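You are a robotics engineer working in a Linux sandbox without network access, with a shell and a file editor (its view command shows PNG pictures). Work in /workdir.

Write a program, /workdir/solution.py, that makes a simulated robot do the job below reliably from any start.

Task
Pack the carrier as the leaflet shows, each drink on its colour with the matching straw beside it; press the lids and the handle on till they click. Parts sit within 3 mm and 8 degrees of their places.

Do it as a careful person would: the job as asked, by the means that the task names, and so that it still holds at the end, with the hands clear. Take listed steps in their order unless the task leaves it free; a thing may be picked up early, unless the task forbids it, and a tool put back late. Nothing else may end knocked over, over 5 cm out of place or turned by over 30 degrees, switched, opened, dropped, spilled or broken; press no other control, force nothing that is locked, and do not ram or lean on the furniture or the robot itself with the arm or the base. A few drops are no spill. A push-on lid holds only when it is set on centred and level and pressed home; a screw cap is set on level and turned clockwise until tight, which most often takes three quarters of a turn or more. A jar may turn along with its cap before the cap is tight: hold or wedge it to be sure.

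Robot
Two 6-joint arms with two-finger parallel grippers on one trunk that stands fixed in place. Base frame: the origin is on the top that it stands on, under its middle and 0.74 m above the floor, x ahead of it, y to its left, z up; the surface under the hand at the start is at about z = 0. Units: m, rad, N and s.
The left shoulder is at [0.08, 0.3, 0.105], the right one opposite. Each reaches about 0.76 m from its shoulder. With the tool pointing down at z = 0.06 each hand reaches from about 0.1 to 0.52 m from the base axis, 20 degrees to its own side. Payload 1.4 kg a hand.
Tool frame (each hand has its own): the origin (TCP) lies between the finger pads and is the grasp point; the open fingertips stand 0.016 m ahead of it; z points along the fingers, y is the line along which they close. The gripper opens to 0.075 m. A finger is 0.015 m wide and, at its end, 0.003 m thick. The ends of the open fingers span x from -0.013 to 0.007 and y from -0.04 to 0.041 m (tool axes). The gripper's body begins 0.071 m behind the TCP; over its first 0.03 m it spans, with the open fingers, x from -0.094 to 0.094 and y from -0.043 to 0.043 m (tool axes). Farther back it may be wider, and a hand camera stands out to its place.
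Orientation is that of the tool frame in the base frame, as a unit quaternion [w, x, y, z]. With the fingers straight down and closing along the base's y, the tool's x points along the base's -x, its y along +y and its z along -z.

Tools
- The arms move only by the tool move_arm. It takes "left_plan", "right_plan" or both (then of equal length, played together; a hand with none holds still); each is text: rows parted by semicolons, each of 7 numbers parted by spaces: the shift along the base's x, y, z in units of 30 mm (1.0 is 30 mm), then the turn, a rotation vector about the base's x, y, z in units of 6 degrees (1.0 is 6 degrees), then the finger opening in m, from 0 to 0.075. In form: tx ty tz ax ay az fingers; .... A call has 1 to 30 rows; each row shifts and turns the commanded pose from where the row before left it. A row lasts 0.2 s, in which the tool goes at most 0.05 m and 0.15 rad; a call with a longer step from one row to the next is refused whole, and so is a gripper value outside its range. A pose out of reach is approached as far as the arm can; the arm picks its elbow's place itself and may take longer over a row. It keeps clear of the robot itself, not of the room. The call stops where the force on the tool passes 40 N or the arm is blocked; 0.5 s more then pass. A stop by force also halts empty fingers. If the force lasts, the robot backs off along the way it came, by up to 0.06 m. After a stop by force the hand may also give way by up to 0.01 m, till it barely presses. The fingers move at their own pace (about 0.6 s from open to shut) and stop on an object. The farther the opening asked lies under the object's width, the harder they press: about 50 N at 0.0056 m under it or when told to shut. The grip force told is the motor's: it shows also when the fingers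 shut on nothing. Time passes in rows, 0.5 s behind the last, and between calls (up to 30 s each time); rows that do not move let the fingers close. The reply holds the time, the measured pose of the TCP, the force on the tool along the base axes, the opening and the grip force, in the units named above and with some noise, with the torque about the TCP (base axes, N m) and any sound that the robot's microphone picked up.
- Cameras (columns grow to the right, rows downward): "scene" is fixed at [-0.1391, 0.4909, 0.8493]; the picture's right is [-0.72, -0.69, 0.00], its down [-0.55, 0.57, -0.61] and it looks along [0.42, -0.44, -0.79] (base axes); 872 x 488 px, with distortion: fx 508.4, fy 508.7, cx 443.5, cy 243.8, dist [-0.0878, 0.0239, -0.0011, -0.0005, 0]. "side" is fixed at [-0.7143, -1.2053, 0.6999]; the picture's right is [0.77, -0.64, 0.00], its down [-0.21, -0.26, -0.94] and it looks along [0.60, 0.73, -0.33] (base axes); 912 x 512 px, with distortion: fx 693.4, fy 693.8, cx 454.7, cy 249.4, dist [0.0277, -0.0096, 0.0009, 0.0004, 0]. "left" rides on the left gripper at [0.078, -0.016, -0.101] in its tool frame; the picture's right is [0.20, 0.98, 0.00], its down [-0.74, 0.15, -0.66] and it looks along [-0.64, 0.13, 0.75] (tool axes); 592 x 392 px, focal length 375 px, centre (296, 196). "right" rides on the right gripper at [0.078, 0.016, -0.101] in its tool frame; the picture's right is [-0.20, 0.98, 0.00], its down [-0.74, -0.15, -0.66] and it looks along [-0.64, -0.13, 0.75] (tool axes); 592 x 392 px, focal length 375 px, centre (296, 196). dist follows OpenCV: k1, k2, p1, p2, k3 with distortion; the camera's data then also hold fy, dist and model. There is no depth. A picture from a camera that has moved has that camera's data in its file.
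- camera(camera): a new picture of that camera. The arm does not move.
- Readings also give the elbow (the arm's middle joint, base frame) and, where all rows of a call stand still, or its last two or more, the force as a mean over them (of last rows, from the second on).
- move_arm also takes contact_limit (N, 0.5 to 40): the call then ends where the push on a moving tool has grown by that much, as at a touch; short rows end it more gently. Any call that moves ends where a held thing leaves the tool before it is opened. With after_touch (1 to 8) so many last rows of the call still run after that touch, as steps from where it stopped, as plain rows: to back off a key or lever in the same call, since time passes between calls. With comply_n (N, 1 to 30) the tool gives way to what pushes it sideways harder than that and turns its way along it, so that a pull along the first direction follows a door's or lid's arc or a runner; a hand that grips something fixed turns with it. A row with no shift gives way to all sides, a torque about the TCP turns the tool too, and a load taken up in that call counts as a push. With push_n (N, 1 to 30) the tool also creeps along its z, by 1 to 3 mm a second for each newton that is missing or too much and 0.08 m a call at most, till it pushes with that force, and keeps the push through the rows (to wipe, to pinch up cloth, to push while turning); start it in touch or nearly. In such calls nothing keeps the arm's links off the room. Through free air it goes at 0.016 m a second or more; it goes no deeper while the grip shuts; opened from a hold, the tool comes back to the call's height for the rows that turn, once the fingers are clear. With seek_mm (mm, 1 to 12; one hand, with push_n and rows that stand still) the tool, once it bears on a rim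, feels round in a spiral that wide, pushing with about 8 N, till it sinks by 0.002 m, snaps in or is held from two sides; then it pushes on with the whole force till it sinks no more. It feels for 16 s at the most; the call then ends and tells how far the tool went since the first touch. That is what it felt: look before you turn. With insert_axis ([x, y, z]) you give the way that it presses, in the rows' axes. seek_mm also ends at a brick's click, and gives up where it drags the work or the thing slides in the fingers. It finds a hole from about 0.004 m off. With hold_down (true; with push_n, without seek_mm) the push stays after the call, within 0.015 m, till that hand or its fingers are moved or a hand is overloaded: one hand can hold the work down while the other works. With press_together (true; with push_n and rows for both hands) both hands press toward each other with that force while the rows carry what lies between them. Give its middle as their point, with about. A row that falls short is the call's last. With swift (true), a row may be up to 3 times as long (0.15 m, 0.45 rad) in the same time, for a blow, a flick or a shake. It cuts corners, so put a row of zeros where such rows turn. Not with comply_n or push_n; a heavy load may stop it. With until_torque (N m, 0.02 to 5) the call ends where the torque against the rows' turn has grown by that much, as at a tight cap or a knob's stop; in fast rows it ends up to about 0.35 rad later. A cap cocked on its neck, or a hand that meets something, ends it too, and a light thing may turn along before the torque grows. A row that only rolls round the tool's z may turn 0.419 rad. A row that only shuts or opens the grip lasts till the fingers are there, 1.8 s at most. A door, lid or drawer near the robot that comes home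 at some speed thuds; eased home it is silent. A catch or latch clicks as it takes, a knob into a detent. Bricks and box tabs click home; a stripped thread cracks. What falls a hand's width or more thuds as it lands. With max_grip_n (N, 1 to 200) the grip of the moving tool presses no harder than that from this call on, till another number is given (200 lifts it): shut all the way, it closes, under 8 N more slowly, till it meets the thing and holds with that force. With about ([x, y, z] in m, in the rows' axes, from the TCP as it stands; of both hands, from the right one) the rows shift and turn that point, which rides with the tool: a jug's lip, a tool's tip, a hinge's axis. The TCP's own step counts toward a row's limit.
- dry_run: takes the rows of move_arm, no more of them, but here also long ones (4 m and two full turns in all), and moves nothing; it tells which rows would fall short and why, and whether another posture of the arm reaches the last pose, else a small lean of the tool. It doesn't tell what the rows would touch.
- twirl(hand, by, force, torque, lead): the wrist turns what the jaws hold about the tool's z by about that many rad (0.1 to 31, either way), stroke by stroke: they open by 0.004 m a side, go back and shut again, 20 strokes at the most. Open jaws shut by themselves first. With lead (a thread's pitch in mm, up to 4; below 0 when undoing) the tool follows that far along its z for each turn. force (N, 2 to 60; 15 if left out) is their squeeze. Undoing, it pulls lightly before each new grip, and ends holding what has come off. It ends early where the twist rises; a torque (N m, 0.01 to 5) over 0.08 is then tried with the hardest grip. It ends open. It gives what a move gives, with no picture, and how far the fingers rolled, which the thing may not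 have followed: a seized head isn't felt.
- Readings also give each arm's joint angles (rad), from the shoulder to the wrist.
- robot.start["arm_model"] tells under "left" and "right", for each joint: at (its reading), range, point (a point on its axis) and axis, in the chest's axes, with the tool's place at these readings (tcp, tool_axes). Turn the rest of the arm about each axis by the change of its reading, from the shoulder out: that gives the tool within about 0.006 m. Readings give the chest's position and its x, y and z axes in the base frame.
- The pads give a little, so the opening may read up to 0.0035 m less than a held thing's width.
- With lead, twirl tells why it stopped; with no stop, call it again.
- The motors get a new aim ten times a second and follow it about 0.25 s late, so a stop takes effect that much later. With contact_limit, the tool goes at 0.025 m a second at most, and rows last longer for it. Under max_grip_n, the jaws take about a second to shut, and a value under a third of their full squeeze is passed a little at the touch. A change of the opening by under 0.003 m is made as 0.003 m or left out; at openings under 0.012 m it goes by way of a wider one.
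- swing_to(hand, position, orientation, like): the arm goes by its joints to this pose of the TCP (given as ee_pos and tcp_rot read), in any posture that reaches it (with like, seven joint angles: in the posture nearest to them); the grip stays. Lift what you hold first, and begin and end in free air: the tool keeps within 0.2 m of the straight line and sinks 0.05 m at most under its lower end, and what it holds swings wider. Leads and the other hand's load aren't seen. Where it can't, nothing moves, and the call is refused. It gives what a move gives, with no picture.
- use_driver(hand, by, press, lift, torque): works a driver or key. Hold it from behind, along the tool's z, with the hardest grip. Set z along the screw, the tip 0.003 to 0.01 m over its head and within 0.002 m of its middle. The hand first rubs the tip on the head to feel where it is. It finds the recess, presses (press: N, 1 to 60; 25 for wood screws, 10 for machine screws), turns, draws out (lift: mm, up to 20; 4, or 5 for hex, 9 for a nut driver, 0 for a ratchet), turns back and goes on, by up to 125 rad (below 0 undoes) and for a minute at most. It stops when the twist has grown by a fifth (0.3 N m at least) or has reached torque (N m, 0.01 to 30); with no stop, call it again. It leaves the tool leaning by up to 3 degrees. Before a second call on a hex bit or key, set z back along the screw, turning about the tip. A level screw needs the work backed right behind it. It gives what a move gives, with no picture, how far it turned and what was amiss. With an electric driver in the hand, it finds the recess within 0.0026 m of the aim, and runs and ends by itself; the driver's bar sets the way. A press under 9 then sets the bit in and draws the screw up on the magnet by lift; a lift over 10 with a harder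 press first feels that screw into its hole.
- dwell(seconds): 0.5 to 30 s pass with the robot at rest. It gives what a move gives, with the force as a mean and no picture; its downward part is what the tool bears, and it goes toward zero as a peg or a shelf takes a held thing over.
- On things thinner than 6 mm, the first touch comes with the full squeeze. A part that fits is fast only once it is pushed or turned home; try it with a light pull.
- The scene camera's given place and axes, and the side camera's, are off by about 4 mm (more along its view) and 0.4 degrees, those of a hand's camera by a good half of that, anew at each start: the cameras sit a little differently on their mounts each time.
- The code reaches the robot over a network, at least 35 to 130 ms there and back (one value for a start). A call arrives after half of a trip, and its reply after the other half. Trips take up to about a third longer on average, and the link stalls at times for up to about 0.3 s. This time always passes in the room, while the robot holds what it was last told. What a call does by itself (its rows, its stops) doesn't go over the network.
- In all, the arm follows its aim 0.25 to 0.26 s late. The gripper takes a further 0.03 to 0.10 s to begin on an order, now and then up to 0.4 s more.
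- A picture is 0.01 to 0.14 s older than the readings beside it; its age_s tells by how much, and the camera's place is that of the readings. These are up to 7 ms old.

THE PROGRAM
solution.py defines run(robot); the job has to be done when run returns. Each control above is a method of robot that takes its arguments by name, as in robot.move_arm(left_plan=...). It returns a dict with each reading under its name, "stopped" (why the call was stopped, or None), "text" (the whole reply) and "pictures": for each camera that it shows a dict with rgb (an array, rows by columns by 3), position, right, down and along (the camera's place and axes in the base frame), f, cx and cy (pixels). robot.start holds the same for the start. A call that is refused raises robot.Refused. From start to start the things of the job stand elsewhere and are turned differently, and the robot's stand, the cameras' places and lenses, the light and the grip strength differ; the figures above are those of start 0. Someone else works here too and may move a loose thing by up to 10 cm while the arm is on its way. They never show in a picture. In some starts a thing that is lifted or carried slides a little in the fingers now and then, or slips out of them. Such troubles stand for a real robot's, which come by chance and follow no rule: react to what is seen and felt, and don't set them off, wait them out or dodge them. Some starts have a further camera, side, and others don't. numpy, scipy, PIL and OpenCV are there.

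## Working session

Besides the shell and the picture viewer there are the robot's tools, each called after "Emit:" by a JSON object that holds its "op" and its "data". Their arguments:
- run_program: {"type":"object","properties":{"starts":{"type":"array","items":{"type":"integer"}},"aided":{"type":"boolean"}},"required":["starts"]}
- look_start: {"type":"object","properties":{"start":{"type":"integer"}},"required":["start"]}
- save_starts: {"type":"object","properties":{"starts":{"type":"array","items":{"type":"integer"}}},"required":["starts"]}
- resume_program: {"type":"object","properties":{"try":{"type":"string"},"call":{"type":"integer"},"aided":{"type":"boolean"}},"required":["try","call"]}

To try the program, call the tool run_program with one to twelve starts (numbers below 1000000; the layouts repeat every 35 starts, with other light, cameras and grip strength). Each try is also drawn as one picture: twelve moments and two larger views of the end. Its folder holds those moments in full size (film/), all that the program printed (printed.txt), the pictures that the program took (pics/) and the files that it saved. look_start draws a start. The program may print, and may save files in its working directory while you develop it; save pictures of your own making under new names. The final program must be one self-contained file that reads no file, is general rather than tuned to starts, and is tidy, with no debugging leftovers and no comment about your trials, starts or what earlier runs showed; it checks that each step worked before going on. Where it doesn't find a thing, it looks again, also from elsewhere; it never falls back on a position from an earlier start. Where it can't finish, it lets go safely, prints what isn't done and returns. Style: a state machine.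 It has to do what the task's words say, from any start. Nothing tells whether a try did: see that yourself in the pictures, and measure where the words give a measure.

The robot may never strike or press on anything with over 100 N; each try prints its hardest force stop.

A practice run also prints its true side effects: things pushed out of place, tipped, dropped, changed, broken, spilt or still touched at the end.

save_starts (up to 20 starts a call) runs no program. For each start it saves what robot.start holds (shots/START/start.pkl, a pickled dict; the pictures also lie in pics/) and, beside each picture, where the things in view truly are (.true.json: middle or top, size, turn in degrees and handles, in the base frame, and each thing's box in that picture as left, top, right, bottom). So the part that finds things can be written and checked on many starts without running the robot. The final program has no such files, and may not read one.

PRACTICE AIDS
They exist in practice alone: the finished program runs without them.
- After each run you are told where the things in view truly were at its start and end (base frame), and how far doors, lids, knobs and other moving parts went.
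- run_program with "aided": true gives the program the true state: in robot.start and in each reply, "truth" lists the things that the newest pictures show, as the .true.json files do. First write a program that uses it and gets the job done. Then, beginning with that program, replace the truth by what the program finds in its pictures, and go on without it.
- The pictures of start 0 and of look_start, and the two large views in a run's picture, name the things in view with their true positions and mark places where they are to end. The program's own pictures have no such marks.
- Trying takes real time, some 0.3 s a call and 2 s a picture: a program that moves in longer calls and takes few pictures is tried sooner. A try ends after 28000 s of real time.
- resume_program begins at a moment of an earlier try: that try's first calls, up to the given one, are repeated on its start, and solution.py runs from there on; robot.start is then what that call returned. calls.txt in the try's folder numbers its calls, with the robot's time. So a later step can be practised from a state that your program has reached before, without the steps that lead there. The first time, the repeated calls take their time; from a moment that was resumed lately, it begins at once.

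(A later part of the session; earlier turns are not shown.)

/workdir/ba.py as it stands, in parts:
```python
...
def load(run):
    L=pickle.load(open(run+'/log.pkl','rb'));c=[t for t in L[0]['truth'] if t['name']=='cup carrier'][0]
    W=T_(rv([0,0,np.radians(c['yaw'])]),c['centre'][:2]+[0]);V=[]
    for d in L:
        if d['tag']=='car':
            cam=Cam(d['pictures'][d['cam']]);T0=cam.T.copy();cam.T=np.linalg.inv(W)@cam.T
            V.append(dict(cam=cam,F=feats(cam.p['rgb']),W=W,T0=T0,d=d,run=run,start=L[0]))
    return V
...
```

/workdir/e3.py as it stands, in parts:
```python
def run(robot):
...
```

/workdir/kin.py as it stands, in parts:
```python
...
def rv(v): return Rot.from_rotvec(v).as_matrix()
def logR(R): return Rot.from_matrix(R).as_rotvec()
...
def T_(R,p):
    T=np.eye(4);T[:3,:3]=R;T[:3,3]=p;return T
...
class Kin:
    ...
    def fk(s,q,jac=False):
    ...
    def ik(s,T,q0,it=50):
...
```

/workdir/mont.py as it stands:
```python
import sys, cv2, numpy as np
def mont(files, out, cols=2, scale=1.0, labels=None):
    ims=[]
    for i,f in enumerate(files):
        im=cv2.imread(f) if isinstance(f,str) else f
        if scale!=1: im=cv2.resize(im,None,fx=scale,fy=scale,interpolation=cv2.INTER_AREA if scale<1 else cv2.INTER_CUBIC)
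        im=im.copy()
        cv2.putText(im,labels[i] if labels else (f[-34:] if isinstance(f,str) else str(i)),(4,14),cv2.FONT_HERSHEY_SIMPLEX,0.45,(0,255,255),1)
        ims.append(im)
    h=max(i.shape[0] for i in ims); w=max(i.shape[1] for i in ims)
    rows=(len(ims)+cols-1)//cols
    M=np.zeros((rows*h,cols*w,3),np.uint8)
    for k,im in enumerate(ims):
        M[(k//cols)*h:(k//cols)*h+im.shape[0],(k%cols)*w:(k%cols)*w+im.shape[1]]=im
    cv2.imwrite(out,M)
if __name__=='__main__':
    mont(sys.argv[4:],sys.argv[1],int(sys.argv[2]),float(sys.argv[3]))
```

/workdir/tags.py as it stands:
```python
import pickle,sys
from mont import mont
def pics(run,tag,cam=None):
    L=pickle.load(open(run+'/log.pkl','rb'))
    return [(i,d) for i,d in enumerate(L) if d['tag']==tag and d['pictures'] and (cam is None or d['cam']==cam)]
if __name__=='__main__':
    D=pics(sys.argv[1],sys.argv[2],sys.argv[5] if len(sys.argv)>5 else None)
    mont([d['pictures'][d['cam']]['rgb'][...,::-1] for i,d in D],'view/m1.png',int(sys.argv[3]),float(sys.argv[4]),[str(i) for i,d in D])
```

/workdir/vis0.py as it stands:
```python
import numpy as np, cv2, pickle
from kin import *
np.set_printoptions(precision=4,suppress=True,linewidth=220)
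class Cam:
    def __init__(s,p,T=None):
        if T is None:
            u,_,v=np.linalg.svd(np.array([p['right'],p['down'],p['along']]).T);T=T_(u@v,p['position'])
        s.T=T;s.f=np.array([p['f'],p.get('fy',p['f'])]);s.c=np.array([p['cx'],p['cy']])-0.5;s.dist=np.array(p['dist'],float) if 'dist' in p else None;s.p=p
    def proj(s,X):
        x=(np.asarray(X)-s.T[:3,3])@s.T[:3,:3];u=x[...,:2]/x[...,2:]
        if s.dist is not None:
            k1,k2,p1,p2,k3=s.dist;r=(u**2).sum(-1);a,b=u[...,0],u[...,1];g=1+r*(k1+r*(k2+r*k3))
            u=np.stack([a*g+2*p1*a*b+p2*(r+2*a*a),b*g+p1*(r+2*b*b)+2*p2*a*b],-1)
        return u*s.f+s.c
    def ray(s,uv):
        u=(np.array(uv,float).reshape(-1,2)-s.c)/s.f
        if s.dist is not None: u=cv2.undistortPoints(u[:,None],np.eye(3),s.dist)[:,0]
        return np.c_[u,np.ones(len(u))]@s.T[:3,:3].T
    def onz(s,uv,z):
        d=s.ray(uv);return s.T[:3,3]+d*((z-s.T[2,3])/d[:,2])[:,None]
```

```bash
cd /workdir && cat > an7.py <<'EOF'
from vis0 import *
from scipy.optimize import least_squares
np.set_printoptions(precision=1)
def upd(T,x): return T@T_(rv(x[3:]),x[:3])
def XC(h):
    Rx=np.array([[0.2030,0.9792,0],[-0.7387,0.1531,-0.6564],[-0.6427,0.1332,0.7544]])
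    if h=='right': Rx=Rx*[1,-1,1];Rx[0]*=-1
    u,_,w=np.linalg.svd(Rx.T);return T_(u@w,[.078,-.0162*(1 if h=='left' else -1),-.101])
def grav(k,q):
    T,J,P=k.fk(q,True);A=J[3:].T
    com=[(1,(P[1]+P[2])/2,1.2),(2,(P[2]+P[3])/2,1.0),(3,P[4],.4),(4,P[5],.4),(5,T[:3,3]+T[:3,:3]@[.05,0,-.1],.7)]
    return np.array([sum(m*9.81*np.cross(c-P[j],[0,0,-1])@A[j] for i,c,m in com if i>=j) for j in range(6)])
O=pickle.load(open('f1.pkl','rb'))+pickle.load(open('f2.pkl','rb'))
def data(run,h):
    D=[]
    for o in O:
        if o['run']==run and o['h']==h and o['n']>150:
            k=Kin(o['am'],np.array([0,0,.105]));X=XC(h);Tr=o['T0']@np.linalg.inv(X)
            q,_=k.ik(Tr,o['qc']);D.append(dict(k=k,q=q,Tr=Tr,Tc=o['Tc'],W=o['W'],lag=o['qc']-q,gr=grav(k,q),X=X,H=o['H'],last=o['last']))
    return D
B=dict(off=(6,.08),tool=(6,[.005]*3+[.01]*3),g=(6,.01),bl=(6,.01),sc=(6,.02),base=(6,[.01]*3+[.02]*3),scale=(1,.02),cos=(6,.02),lag=(6,.5),link=(6,.005),W=(3,[.0005,.0005,.006]),ax=(12,.01))
def fit(D,use,verbose=True):
    sl={};n=0;sig=[]
    for u in use: sl[u]=slice(n,n+B[u][0]);n+=B[u][0];sig+=list(np.broadcast_to(B[u][1],B[u][0]))
    sig=np.array(sig);qm=np.array([0,0,1.57,1,1.57,0])
    def res(x):
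        p={u:(x[sl[u]] if u in sl else np.zeros(B[u][0])) for u in B};r=[]
        for d in D:
            q=d['q'];dq=p['off']+p['g']*d['gr']+p['bl']*np.tanh(d['lag']/.008)+p['sc']*np.sin(q-qm)+p['cos']*(np.cos(q-qm)-1)+p['lag']*d['lag']
            T,J,P=d['k'].fk(q+dq,True);T=T@np.linalg.inv(d['k'].fk(q))@d['Tr']
            if 'link' in sl:
                L=np.diff(np.vstack([P,T[:3,3]]),axis=0);T[:3,3]+=p['link']@(L/np.maximum(1e-3,np.linalg.norm(L,axis=1))[:,None])
            b=d['k'].pt[0];Tb=T_(np.eye(3),b)@T_(rv(p['base'][3:]),p['base'][:3])@T_(np.eye(3),-b)
            T=upd(Tb@T,p['tool'])
            Tt=d['Tc'].copy();Tt[:3,3]=(Tt[:3,3]-[0,0,.043])*(1+p['scale'][0])+[0,0,.043];Tt=upd(d['W'],np.array([p['W'][0],p['W'][1],0,0,0,p['W'][2]]))@Tt
            E=np.linalg.inv(T)@Tt@np.linalg.inv(d['X'])
            r.append(np.r_[E[:3,3]*1000,np.degrees(logR(E[:3,:3]))*4])
        return np.r_[np.ravel(r),x/sig*.5]
    r=least_squares(res,np.zeros(n),x_scale=sig,max_nfev=6);R=r.fun[:-n].reshape(-1,6)
    if verbose: print(' rms',np.round(np.sqrt((R**2).mean(0))/[1,1,1,4,4,4],2).tolist(),' '.join('%s%s'%(u,r.x[sl[u]]*1000) for u in use))
    return R,{u:r.x[sl[u]] for u in use}
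if __name__=='__main__':
  for run,h in[('runs/007_start2','left'),('runs/007_start25','left')]:
    D=data(run,h);print(run,h,len(D))
    for use in['off tool W','off tool W base','off tool W base g','off tool W base g bl','off tool W g bl scale','off tool W base g bl scale','off tool W base g bl scale sc','off tool W base g bl scale sc cos','off tool W base g bl scale link','off tool W base g bl scale sc cos link lag']: fit(D,use.split())
EOF
time python an7.py
```

```text
runs/007_start2 left 36
 rms [1.39, 1.26, 1.32, 0.25, 0.29, 0.2] off[-44.9   8.   17.6  54.2 -22.4  32.2] tool[-6.   1.5  7.1 -7.5  2.3 -0.8] W[ 7.8 -3.7 21.4]
 rms [0.74, 0.71, 0.65, 0.16, 0.18, 0.16] off[-15.9   3.2   5.   78.3 -38.5  43. ] tool[-6.4  2.2  5.5 -6.7  0.7 -1.1] W[0.  0.  1.6] base[ 18.1   3.3  -7.7  12.5 -17.5   1. ]
 rms [0.72, 0.68, 0.58, 0.14, 0.16, 0.15] off[-15.7   2.7  32.3  71.  -38.2  42.8] tool[-5.6  2.1  5.8 -6.2  5.  -1. ] W[0.  0.  1.7] base[ 19.1   2.5  -6.3   8.7 -22.4   1. ] g[ 0.   0.3 -3.7 10.4  7.5 -6.5]
 rms [0.63, 0.56, 0.4, 0.13, 0.15, 0.1] off[-15.9   5.7  22.3  72.4 -37.7  42.6] tool[-5.7  2.   5.4 -6.   3.6 -1. ] W[0.  0.  1.6] base[ 18.5   2.9  -6.9   8.3 -22.2   1. ] g[ 0.   0.4 -2.5  8.3  5.8 -8.2] bl[-4.  -1.2 -0.1 -0.8 -0.7 -1.3]
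 rms [1.15, 1.15, 1.14, 0.24, 0.24, 0.2] off[-45.4  21.2 -19.3  63.  -22.   32. ] tool[-4.1  0.9  5.8 -7.1  1.7 -0.7] W[ 4.8 -2.1 21.5] g[ 0.  -0.5  3.3  2.8 -2.  -4.8] bl[-4.3 -0.9  1.8 -0.6 -0.4 -1.6] scale[17.9]
 rms [0.57, 0.48, 0.36, 0.12, 0.15, 0.1] off[-15.9   7.9  11.1  75.3 -37.8  42.7] tool[-4.6  1.7  4.6 -6.   4.1 -1. ] W[0.  0.  1.7] base[ 17.6   3.7  -6.5   8.2 -22.5   1. ] g[-0.   0.6 -1.5  8.8  6.3 -8.8] bl[-3.9 -1.1  0.  -0.7 -0.6 -1.4] scale[10.5]
 rms [0.55, 0.45, 0.35, 0.13, 0.14, 0.08] off[-16.5   5.9  20.5  77.1 -37.8  42.6] tool[-4.9  1.8  5.2 -5.9  3.2 -1. ] W[0.  0.  1.7] base[ 18.6   2.9  -6.7   4.2 -27.6   1. ] g[ 0.   1.5 -2.8  9.5  3.9 -9.1] bl[-4.  -1.   0.  -0.8 -0.5 -1.2] scale[8.6] sc[ 1.1 -6.7 -1.9 -2.3 -7.  -0.9]
 rms [0.53, 0.43, 0.35, 0.13, 0.14, 0.09] off[-16.3   7.1  17.8  78.3 -37.7  43.1] tool[-4.8  1.7  5.2 -5.7  3.6 -1. ] W[0.  0.  1.7] base[ 18.7   3.   -6.9   3.9 -27.8   1. ] g[ 0.   1.4 -2.5  9.4  4.7 -9.3] bl[-4.1 -1.1  0.1 -0.7 -0.5 -1.3] scale[8.8] sc[ 1.6 -5.7 -1.6  1.6 -6.7 -0.9] cos[ 0.5  3.3  0.9 30.  -0.8  0.2]
 rms [0.56, 0.45, 0.34, 0.12, 0.14, 0.1] off[-15.8   2.8  14.4  76.7 -38.2  42.7] tool[-5.5  1.9  2.5 -6.   4.9 -1. ] W[0.  0.  1.7] base[ 20.1   1.7  -5.1   7.9 -23.6   1. ] g[ 0.   1.  -1.8 11.3  7.6 -9.8] bl[-3.9 -1.1  0.1 -0.8 -0.6 -1.4] scale[2.1] link[-0.9 -2.1 -1.3  1.6  1.1  0.6]
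 rms [0.54, 0.42, 0.33, 0.12, 0.13, 0.08] off[-16.   12.   10.9  82.4 -37.5  43.2] tool[-6.   1.9  2.7 -5.5  3.  -1. ] W[0.1 0.  1.6] base[ 21.    1.   -4.2   4.  -27.5   1. ] g[-0.   0.1 -1.3  8.1  4.4 -7.8] bl[-5.8  0.3  1.  -0.5 -3.2 -0.9] scale[1.] sc[ 1.   1.9 -5.3 -3.3 -6.9 -0.8] cos[-0.3  4.   1.1 30.8 -0.8  0.3] link[-3.7 -1.1 -0.5  1.5  1.3  0.7] lag[172.3 -82.6 -57.5 -21.5 176.4 -30. ]
runs/007_start25 left 36
 rms [1.11, 1.07, 0.93, 0.18, 0.24, 0.21] off[-11.5   2.3  12.6   6.4  -8.1   4.3] tool[ 0.5 -0.  -0.4 -0.6  4.  -0.1] W[-1.5  2.5  0.9]
 rms [0.65, 0.64, 0.46, 0.13, 0.18, 0.17] off[ -4.6   1.8  -5.5  27.5 -21.   13.4] tool[ 0.1  0.7 -0.6 -0.5  3.  -0.3] W[-0.   0.   0.6] base[  6.2   1.4  -5.7  11.5 -12.3   0.3]
 rms [0.61, 0.54, 0.39, 0.12, 0.16, 0.15] off[ -4.7   2.4  11.4  17.2 -20.9  13.5] tool[ 1.   0.6  0.2  0.2  7.9 -0.3] W[-0.   0.   0.6] base[  7.    0.8  -3.    6.5 -18.5   0.3] g[-0.   0.6 -1.2  9.1  9.6  0.4]
 rms [0.46, 0.43, 0.34, 0.11, 0.15, 0.07] off[ -4.3   6.6   1.4  22.1 -19.8  13.6] tool[ 0.8  0.6 -0.3  0.3  6.5 -0.3] W[-0.   0.   0.6] base[  6.4   1.   -4.5   5.6 -18.3   0.3] g[-0.   0.5 -0.6  6.3  7.5 -2.5] bl[-4.1 -0.7 -0.8 -1.3 -0.9 -1.1]
 rms [0.91, 0.86, 0.92, 0.16, 0.21, 0.15] off[-11.5   5.1   1.5   8.2  -7.8   5.1] tool[ 1.7 -0.3 -1.3  0.   6.7 -0. ] W[-0.9  1.4  1.1] g[0.  0.2 0.7 5.4 3.8 2. ] bl[-4.6 -1.1 -0.4 -1.1  0.3 -0.7] scale[7.3]
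 rms [0.4, 0.37, 0.32, 0.11, 0.15, 0.07] off[ -4.3   7.6  -7.3  25.3 -20.   13.7] tool[ 1.7  0.3 -1.2  0.2  6.9 -0.3] W[-0.   0.   0.6] base[  6.    1.6  -4.7   5.7 -18.4   0.3] g[ 0.   0.6  0.1  6.6  7.9 -3. ] bl[-4.  -0.8 -0.6 -1.3 -0.8 -1.1] scale[7.8]
 rms [0.38, 0.35, 0.32, 0.1, 0.15, 0.05] off[ -4.3  25.2 -22.7  33.2 -20.2  13.2] tool[ 1.2  0.4 -0.3  0.5  4.8 -0.3] W[-0.   0.   0.6] base[  6.3   1.2  -5.6   2.6 -21.9   0.3] g[-0.  -2.1  2.5  2.7  4.3 -1.2] bl[-4.1 -0.7 -0.6 -1.1 -0.5 -1. ] scale[5.6] sc[-0.5 18.9 -3.6 -8.6 -7.  -0.4]
 rms [0.37, 0.33, 0.3, 0.1, 0.15, 0.05] off[ -4.4  26.5 -27.9  35.4 -19.5  13.4] tool[ 1.1  0.3 -0.3  0.8  4.6 -0.3] W[-0.   0.   0.6] base[  6.3   1.2  -6.    2.7 -21.6   0.3] g[ 0.  -2.4  3.3  1.5  4.  -0.6] bl[-4.2 -0.7 -0.6 -1.  -0.6 -1. ] scale[5.5] sc[ 0.2 20.5 -2.7 -7.2 -7.3 -0.4] cos[ 0.8 -5.9  8.3 27.7  7.7  0.3]
 rms [0.4, 0.35, 0.3, 0.11, 0.15, 0.07] off[ -4.3  11.4  -6.6  23.7 -20.   13.7] tool[ 0.8  0.4 -0.9  0.2  6.5 -0.3] W[-0.   0.   0.6] base[  7.9  -0.1  -5.1   5.8 -18.3   0.3] g[ 0.   0.5 -0.3  6.   7.4 -2.6] bl[-4.  -0.8 -0.6 -1.2 -0.9 -1.1] scale[-0.1] link[-0.3 -2.1 -1.7 -1.8  0.  -0.6]
 rms [0.38, 0.32, 0.25, 0.09, 0.14, 0.05] off[ -4.1  30.  -24.8  32.1 -19.8  13.5] tool[ 0.1  0.4 -0.3  1.1  3.4 -0.3] W[-0.   0.   0.6] base[  8.4  -0.6  -3.8   2.2 -22.8   0.3] g[-0.  -2.2  3.  -0.4  2.6  0.9] bl[-6.  -1.8  0.3 -1.  -3.9  0.7] scale[-2.1] sc[ -0.5  14.   -6.8  -8.1 -10.   -0.4] cos[-0.2 -6.1  8.7 30.2  8.   0.3] link[-3.8 -0.8 -0.7 -1.6  0.  -0.3] lag[ 183.7   61.7  -52.3    5.8  248.3 -134.3]
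real	0m54.800s
user	0m57.408s
sys	0m0.067s
```

```bash
cd /workdir && cat > an8.py <<'EOF'
from an7 import *
import an7
for run in['runs/007_start2','runs/007_start37','runs/007_start8','runs/007_start25']:
  for h in('left','right'):
    D=data(run,h);print(run,h,len(D))
    R,p=fit(D,'off tool W base g bl scale'.split())
    if run[-2:]=='25' and h=='left':
        for d,r in zip(D,R): print(np.round(r,1).tolist(),np.round(d['q'],2).tolist(),np.round(d['gr'],1).tolist()[1:],np.round(d['lag']*1000).tolist())
EOF
time python an8.py
```

```text
runs/007_start2 left 36
 rms [0.57, 0.48, 0.36, 0.12, 0.15, 0.1] off[-15.9   7.9  11.1  75.3 -37.8  42.7] tool[-4.6  1.7  4.6 -6.   4.1 -1. ] W[0.  0.  1.7] base[ 17.6   3.7  -6.5   8.2 -22.5   1. ] g[-0.   0.6 -1.5  8.8  6.3 -8.8] bl[-3.9 -1.1  0.  -0.7 -0.6 -1.4] scale[10.5]
runs/007_start2 right 20
 rms [0.39, 0.48, 0.34, 0.09, 0.12, 0.06] off[ 10.7 -11.6  11.    4.7  22.2 -16.9] tool[ 0.5  0.5 -3.1  1.6  5.1 -0.3] W[ 0.   0.  -1.1] base[  7.8   0.6  -0.9  -9.1 -10.8   0.7] g[ 0.   1.   0.9  4.   9.3 -5. ] bl[-5.2 -1.2 -0.1 -0.5 -0.5 -1.5] scale[7.]
runs/007_start37 left 36
 rms [0.41, 0.42, 0.29, 0.14, 0.13, 0.08] off[-12.9   7.7  10.5  73.3 -38.1  48.4] tool[ 3.2 -1.1 -6.5 -5.2  6.6 -0.6] W[0.  0.  1.6] base[ 17.7   3.   -6.2   9.2 -22.    0.8] g[ 0.   0.4 -1.   7.3  6.3 -8.4] bl[-4.7 -1.  -0.1 -0.5 -1.1 -1.5] scale[8.2]
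runs/007_start37 right 20
 rms [0.32, 0.28, 0.26, 0.09, 0.09, 0.06] off[ 10.4 -10.5  11.1   5.7  22.2 -19.5] tool[ 0.1 -1.5  2.2  3.8  5.1 -0. ] W[ 0.   0.  -0.8] base[  6.2   1.5  -1.2  -9.5 -12.5   0.6] g[ 0.   1.   0.7  4.   8.1 -3.1] bl[-4.9 -1.4 -0.5 -0.8 -0.7 -1.5] scale[5.2]
runs/007_start8 left 36
 rms [0.44, 0.45, 0.3, 0.08, 0.09, 0.08] off[ -3.3  -3.2   2.6 -16.    4.5  31.3] tool[ 2.4 -0.1 -1.   0.8  1.7 -0.5] W[-0.   0.  -0.4] base[ -3.2  -0.8  -0.9   0.4 -10.6   0.2] g[ 0.   0.8  0.7  4.4  9.7 -1.3] bl[-4.  -0.7 -0.4 -0.8 -1.5 -1.6] scale[5.5]
runs/007_start8 right 20
 rms [0.46, 0.47, 0.35, 0.15, 0.15, 0.11] off[ -2.5   3.7 -11.1  22.5 -13.2   1.2] tool[ 2.1  0.5 -3.3  1.1  3.6 -0.1] W[-0.  -0.  -0.9] base[  5.9  -3.   -2.2   0.5 -10.2  -0.2] g[ 0.   0.6  2.4  2.9 10.3  0.1] bl[-3.8 -0.7 -0.2 -0.5 -0.3 -1.1] scale[7.7]
runs/007_start25 left 36
 rms [0.4, 0.37, 0.32, 0.11, 0.15, 0.07] off[ -4.3   7.6  -7.3  25.3 -20.   13.7] tool[ 1.7  0.3 -1.2  0.2  6.9 -0.3] W[-0.   0.   0.6] base[  6.    1.6  -4.7   5.7 -18.4   0.3] g[ 0.   0.6  0.1  6.6  7.9 -3. ] bl[-4.  -0.8 -0.6 -1.3 -0.8 -1.1] scale[7.8]
[0.2, 0.4, -0.1, -0.7, 0.4, -0.7] [0.66, 0.35, 1.44, 1.28, 1.27, 0.0] [7.3, 4.6, -0.4, 0.2, -0.2] [6.0, 9.0, 15.0, 6.0, -7.0, 1.0]
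[-0.2, -0.1, -0.1, 0.2, -0.2, 0.1] [0.44, 0.43, 1.41, 1.33, 1.07, 0.13] [7.8, 4.4, -0.5, 0.4, -0.3] [-0.0, 16.0, -16.0, 12.0, -15.0, 12.0]
[-0.3, -0.2, 0.4, 0.5, -0.5, 0.1] [0.43, 0.2, 1.62, 1.38, 1.31, 0.81] [6.2, 4.6, -0.4, 0.6, -0.1] [-7.0, -12.0, 4.0, 12.0, 7.0, 7.0]
[0.6, -0.0, 0.3, -0.2, 0.0, 0.3] [0.4, -0.07, 1.83, 1.18, 1.18, 0.92] [4.4, 5.0, 0.1, 0.7, -0.2] [-2.0, -7.0, 7.0, -10.0, -15.0, 16.0]
[0.2, -0.0, -0.3, -0.2, 0.2, -0.2] [0.26, -0.05, 1.78, 1.32, 1.05, 0.94] [4.4, 4.8, -0.1, 0.7, -0.2] [-3.0, 18.0, -18.0, 8.0, -14.0, 6.0]
[-0.1, 0.0, -0.2, -0.2, 0.9, -0.4] [0.22, 0.08, 1.8, 1.07, 0.93, 1.44] [5.9, 5.2, 0.3, 0.9, -0.2] [-5.0, 18.0, 9.0, -16.0, -20.0, 12.0]
[-0.0, 0.9, 0.2, 0.4, -0.6, 0.0] [0.38, 0.0, 1.75, 1.11, 1.01, 1.36] [5.3, 5.3, 0.4, 0.8, -0.2] [3.0, -9.0, -19.0, 16.0, 10.0, -13.0]
[-0.2, -0.9, -0.1, 0.0, 1.0, 0.3] [0.19, 0.27, 1.61, 1.39, 1.1, 1.35] [6.9, 4.8, -0.2, 0.8, 0.0] [-4.0, 16.0, -18.0, 11.0, 7.0, 2.0]
[0.2, 0.8, 0.5, 0.3, -0.5, -0.1] [0.48, 0.15, 1.67, 1.23, 1.36, 0.8] [6.0, 4.8, -0.1, 0.6, -0.1] [6.0, -19.0, 10.0, -7.0, 12.0, -6.0]
[-0.2, 0.2, 0.6, 0.5, -0.3, 0.2] [0.62, -0.23, 1.84, 1.21, 1.54, 1.26] [3.5, 5.3, 0.5, 0.6, -0.2] [6.0, -6.0, 10.0, -7.0, 8.0, 14.0]
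[-0.6, 0.3, 0.5, 0.9, -0.0, 0.3] [0.75, -0.23, 1.99, 0.85, 1.58, 0.97] [3.8, 5.6, 0.7, 0.5, -0.3] [4.0, -2.0, 9.0, -14.0, 8.0, -12.0]
[0.6, 0.3, 0.3, 0.1, 0.2, 0.5] [0.69, -0.23, 1.99, 1.1, 1.6, 1.39] [3.6, 5.5, 0.5, 0.6, -0.2] [-2.0, -2.0, -19.0, 19.0, 9.0, 14.0]
[-0.1, -0.3, 0.2, -0.0, -0.5, 0.3] [0.56, -0.31, 2.07, 0.87, 1.32, 1.51] [3.3, 5.8, 0.8, 0.7, -0.3] [-8.0, -9.0, 8.0, -8.0, -17.0, 9.0]
[0.7, 0.4, 0.0, -0.2, 0.0, 0.2] [0.18, 0.3, 1.68, 1.19, 1.0, 1.58] [7.4, 5.0, 0.1, 0.9, 0.0] [-2.0, 14.0, -23.0, 20.0, -14.0, 9.0]
[-0.3, -0.5, 0.3, -0.0, 0.1, -0.5] [0.36, 0.61, 1.32, 1.33, 0.94, 1.0] [9.2, 4.6, -0.3, 0.8, -0.1] [-6.0, 18.0, 6.0, 18.0, -18.0, 9.0]
[-0.3, -0.4, 0.1, 0.1, -0.3, 0.4] [0.47, 0.45, 1.38, 1.43, 1.19, 0.18] [7.8, 4.3, -0.7, 0.3, -0.2] [-2.0, 13.0, 3.0, 18.0, -13.0, 13.0]
[0.0, 0.4, -0.3, -0.1, 0.1, -0.0] [0.54, 0.23, 1.62, 1.4, 1.25, -0.81] [6.3, 4.5, -0.5, -0.3, -0.2] [9.0, -25.0, 19.0, -13.0, 13.0, -6.0]
[-0.3, -0.6, -0.2, -0.5, 0.1, -0.2] [0.78, 0.27, 1.39, 1.43, 1.54, -0.39] [6.7, 4.5, -0.4, -0.2, -0.0] [6.0, 14.0, -16.0, 11.0, 15.0, 13.0]
[-0.5, -0.2, -0.1, -0.2, 0.5, 0.1] [1.07, 0.15, 1.66, 1.36, 1.82, -0.71] [5.8, 4.6, -0.4, -0.6, 0.1] [7.0, -20.0, 12.0, -12.0, 14.0, -11.0]
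[-0.2, -0.6, -0.4, -0.3, 0.9, 0.1] [0.93, -0.19, 1.91, 1.34, 1.64, -0.86] [3.3, 4.8, -0.1, -0.5, 0.1] [-4.0, -8.0, 18.0, -5.0, -8.0, -12.0]
[0.2, -0.1, -0.0, 0.1, 0.2, -0.2] [1.03, -0.19, 1.94, 1.23, 1.86, -1.45] [3.7, 5.3, 0.3, -0.8, 0.1] [2.0, 5.0, 15.0, -16.0, 11.0, -13.0]
[-0.4, 0.4, -0.3, -0.3, 0.6, -0.3] [1.16, 0.03, 1.71, 1.43, 1.97, -1.27] [5.1, 4.9, -0.1, -0.8, 0.1] [3.0, 5.0, -11.0, 6.0, 16.0, 7.0]
[0.6, 0.1, 0.5, 0.2, -0.9, 0.1] [0.83, 0.03, 1.77, 1.3, 2.0, -1.48] [5.3, 5.1, 0.2, -0.8, 0.1] [-3.0, -20.0, 11.0, -14.0, 15.0, -15.0]
[-0.7, -0.3, -0.3, -1.0, -0.4, -0.2] [0.82, 0.23, 1.37, 1.38, 1.77, -1.81] [7.2, 5.4, 0.6, -0.7, 0.1] [-2.0, 10.0, -13.0, 8.0, -10.0, -6.0]
[0.1, -0.1, -0.2, 0.5, 0.9, 0.1] [0.54, 0.22, 1.57, 1.23, 1.42, -0.66] [6.6, 4.8, -0.2, -0.3, -0.0] [-5.0, -23.0, 18.0, -16.0, -8.0, 12.0]
[0.5, 0.0, 0.2, 0.1, -0.1, 0.4] [1.04, 0.16, 1.73, 1.08, 1.97, 0.47] [6.1, 4.8, -0.1, 0.0, 0.2] [6.0, -20.0, 13.0, -8.0, 14.0, 14.0]
[-0.6, -0.2, -0.1, -0.0, 0.2, -0.1] [0.43, -0.42, 1.94, 1.13, 1.21, 0.23] [1.8, 5.1, 0.3, 0.3, -0.3] [-4.0, -7.0, 8.0, 15.0, -11.0, -10.0]
[-0.1, 0.0, -0.2, 0.1, -0.1, -0.3] [0.27, -0.55, 2.28, 0.85, 0.91, 1.15] [1.3, 5.5, 0.5, 0.7, -0.5] [-9.0, -10.0, 12.0, -6.0, -15.0, 8.0]
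[-0.2, 0.1, -0.4, -0.1, -0.3, -0.3] [0.55, -0.45, 2.23, 0.79, 1.18, 0.04] [1.9, 5.4, 0.5, 0.2, -0.2] [-9.0, -8.0, 6.0, -12.0, -14.0, 6.0]
[-0.1, -0.2, -0.5, 1.1, 0.5, 0.1] [0.66, 0.07, 1.77, 1.2, 1.47, -1.64] [5.9, 5.3, 0.4, -0.6, 0.1] [9.0, 7.0, -13.0, 10.0, 12.0, -7.0]
[0.5, 0.1, -0.8, 0.0, 0.2, -0.4] [0.49, -0.32, 2.19, 0.88, 1.23, -1.8] [3.4, 5.9, 1.0, -0.4, 0.3] [-9.0, -19.0, 18.0, -13.0, -13.0, -13.0]
[-0.1, -0.3, 0.2, -0.2, 0.3, -0.1] [0.49, -0.39, 2.11, 0.9, 1.19, 0.2] [2.3, 5.3, 0.4, 0.3, -0.3] [-1.0, -12.0, -18.0, 15.0, -5.0, 12.0]
[0.1, 0.1, -0.0, 0.3, 0.2, 0.0] [0.89, 0.24, 1.4, 1.33, 1.71, 0.41] [6.6, 4.7, -0.1, 0.2, 0.0] [1.0, 15.0, -22.0, 16.0, 11.0, 8.0]
[1.1, -0.1, 0.0, -1.1, -2.4, 0.2] [1.14, 0.17, 1.74, 1.33, 1.87, -1.61] [6.3, 4.9, 0.0, -0.8, -0.1] [9.0, -28.0, 22.0, -15.0, 12.0, -11.0]
[-0.1, 0.4, 0.0, 0.0, -0.3, 0.0] [0.25, -0.42, 2.19, 1.02, 0.98, 1.85] [2.4, 5.7, 0.7, 0.8, -0.1] [-14.0, -4.0, 3.0, 24.0, -21.0, -1.0]
[0.0, 0.0, 0.2, -0.2, 0.2, 0.3] [1.0, 0.1, 1.71, 1.24, 2.06, 0.27] [5.4, 4.6, -0.3, -0.1, 0.3] [7.0, 14.0, -18.0, 12.0, 18.0, -9.0]
runs/007_start25 right 20
 rms [0.41, 0.43, 0.33, 0.12, 0.08, 0.08] off[-4.5  5.6  1.1 33.9 -9.6 33.5] tool[-0.9 -1.  -1.8 -1.4  2.5  0.7] W[-0.   0.  -1.1] base[  7.2  -1.3  -2.5   0.6 -16.9  -0.3] g[-0.   0.7  0.7  4.  11.1 -2.4] bl[-5.8 -1.2 -0.2 -0.9 -1.8 -0.8] scale[7.5]
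real	0m15.915s
user	0m15.694s
sys	0m0.074s
```

```bash
cd /workdir
python tags.py runs/006_start2 rt 3 1.0
```

```text
(no output)
```

View /workdir/view/m1.png

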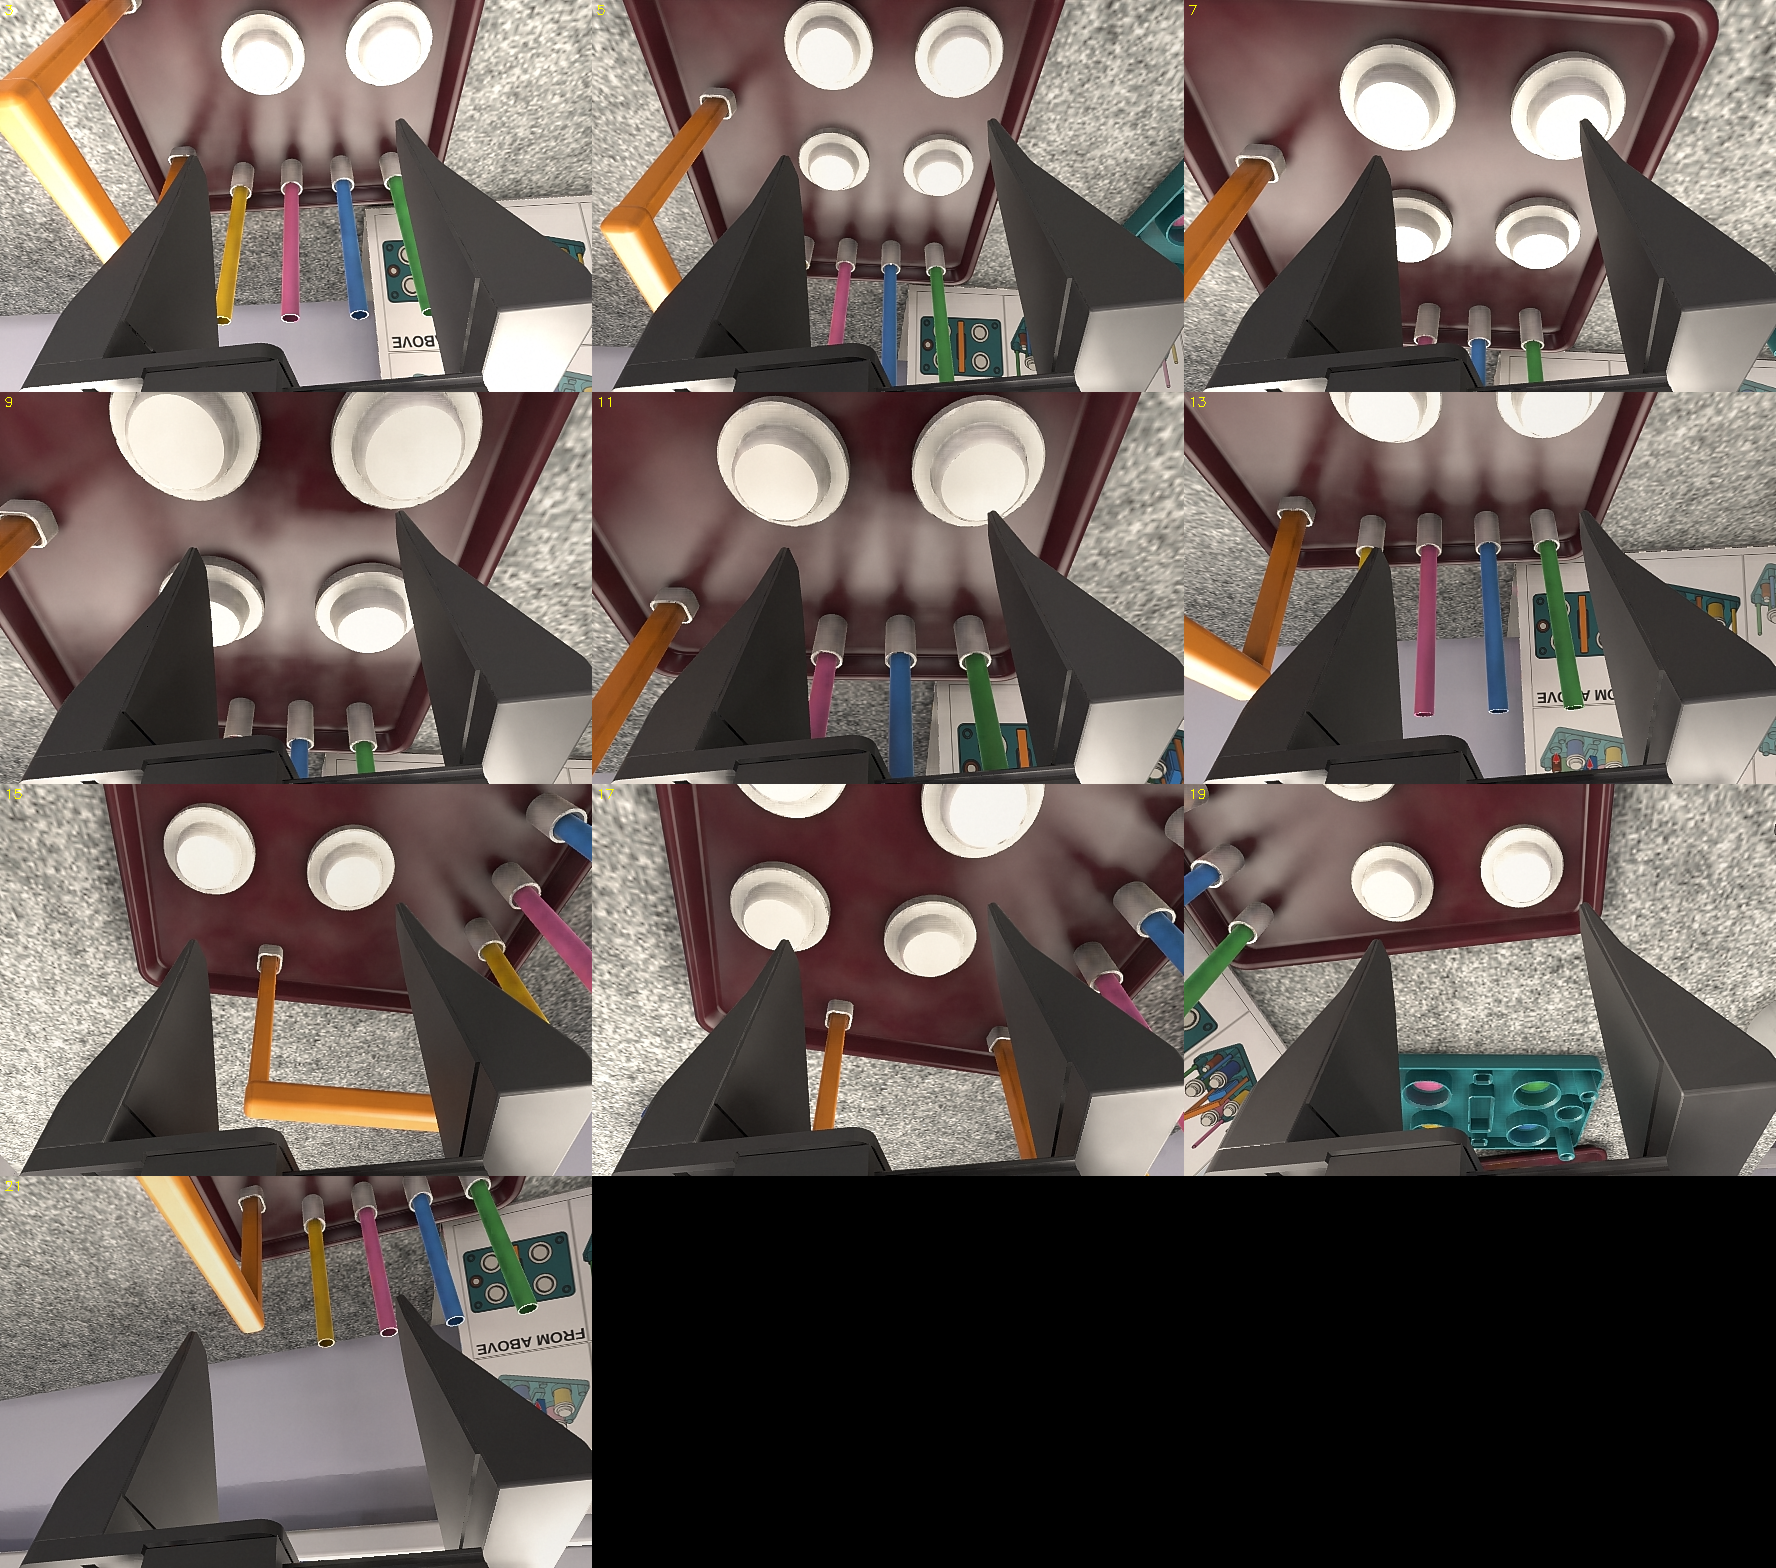

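```bash
cd /workdir && python tags.py runs/006_start2 lt 3 0.9 && cp view/m1.png view/m2.png && python - <<'EOF'
from tags import *
print([(i,d['cam']) for i,d in pics('runs/006_start2','leaf')])
import cv2
D=pics('runs/006_start2','leaf')
mont([cv2.rotate(d['pictures'][d['cam']]['rgb'][...,::-1],cv2.ROTATE_180) for i,d in D],'view/m1.png',2,1.5)
EOF
```

```text
[(39, 'left'), (41, 'left')]
```

View /workdir/view/m2.png

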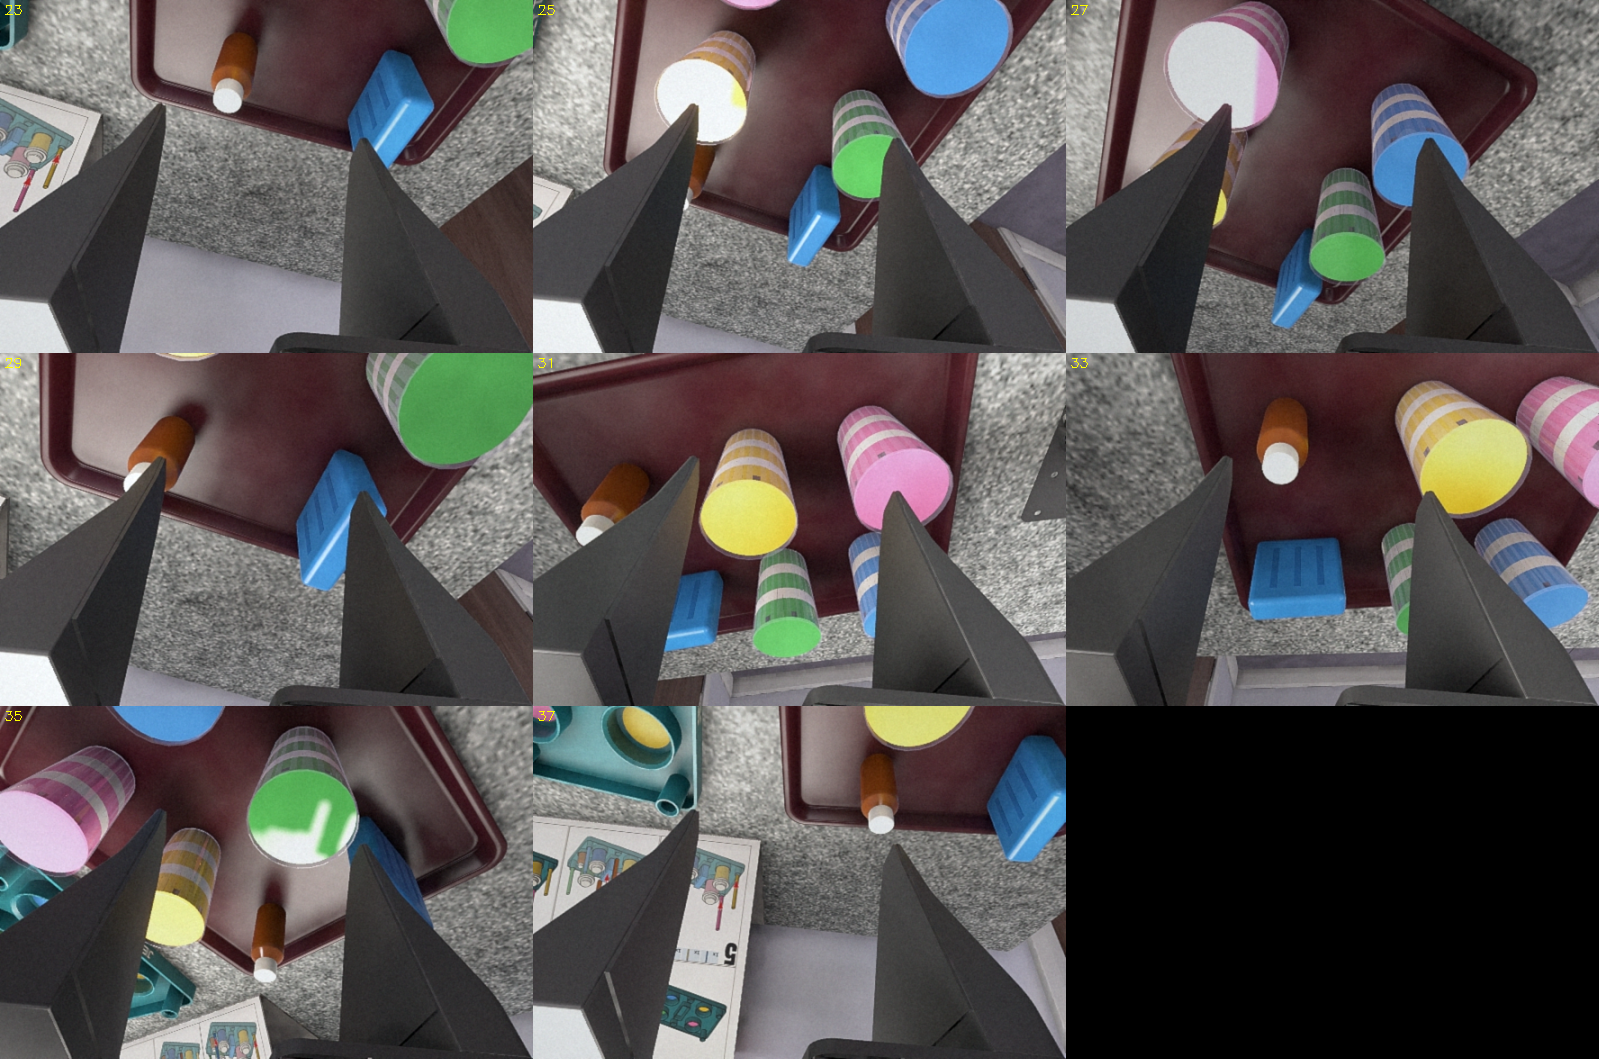

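View /workdir/view/m1.png

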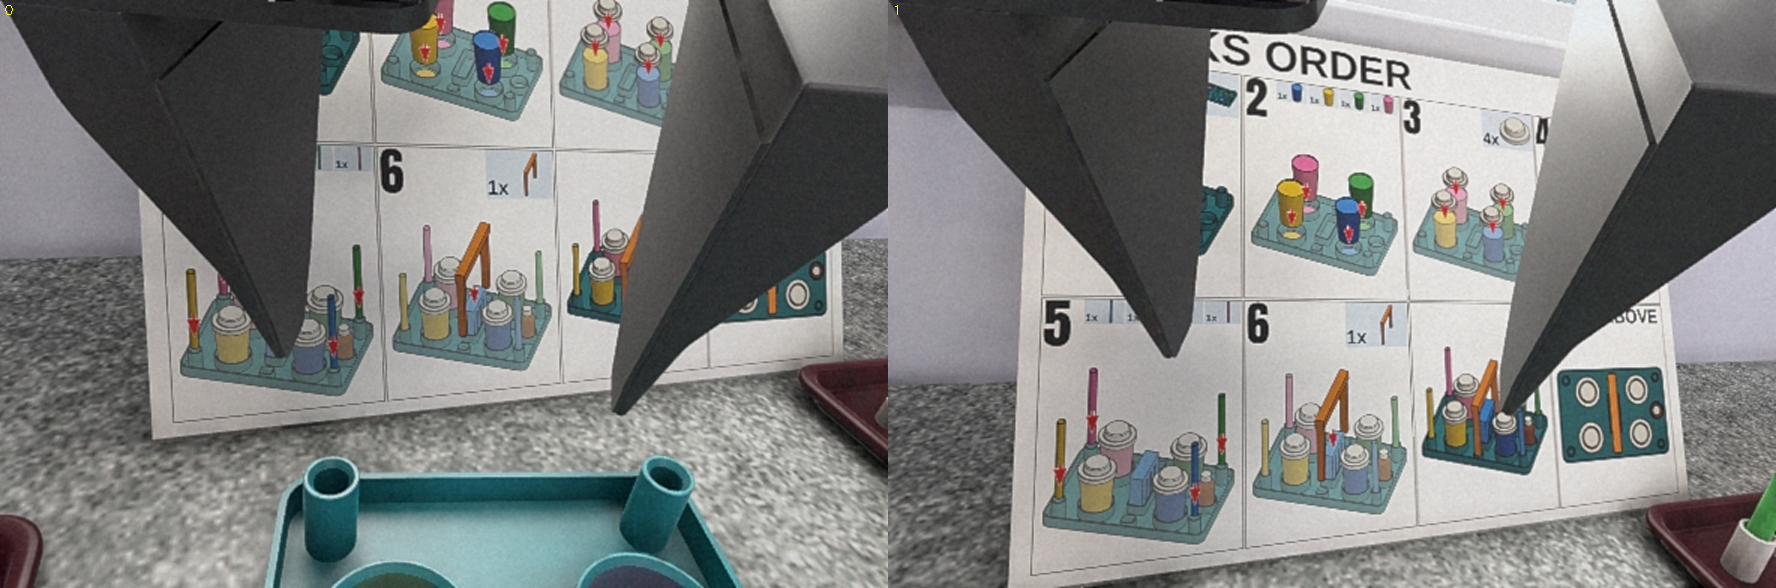

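```bash
cd /workdir && cat > an9.py <<'EOF'
from vis0 import *
from mont import mont
import json,sys
ims=[];L=[]
for n in map(int,sys.argv[1:]):
    s=pickle.load(open(f'shots/{n}/start.pkl','rb'));p=s['pictures']['scene'];c=Cam(p)
    xs=np.arange(.85,-.05,-.0025);ys=np.arange(.75,-.65,-.0025)
    X=np.stack(np.broadcast_arrays(xs[:,None],ys[None],0.),-1);u=c.proj(X).astype(np.float32)
    im=cv2.remap(p['rgb'][...,::-1],u[...,0],u[...,1],cv2.INTER_LINEAR)
    for x in(.5,.55,.6): im[int((.85-x)/.0025),::3]=(0,0,255)
    for y in(-.4,-.2,0,.2,.4): im[::6,int((.75-y)/.0025)]=(0,255,0)
    ims.append(im);L.append('%d cam %s'%(n,np.round(p['position'],2)))
mont(ims,'view/m1.png',3,1,L)
EOF
python an9.py 0 1 2 3 5 8 18 25 28 29 11 20
```

```text
(no output)
```

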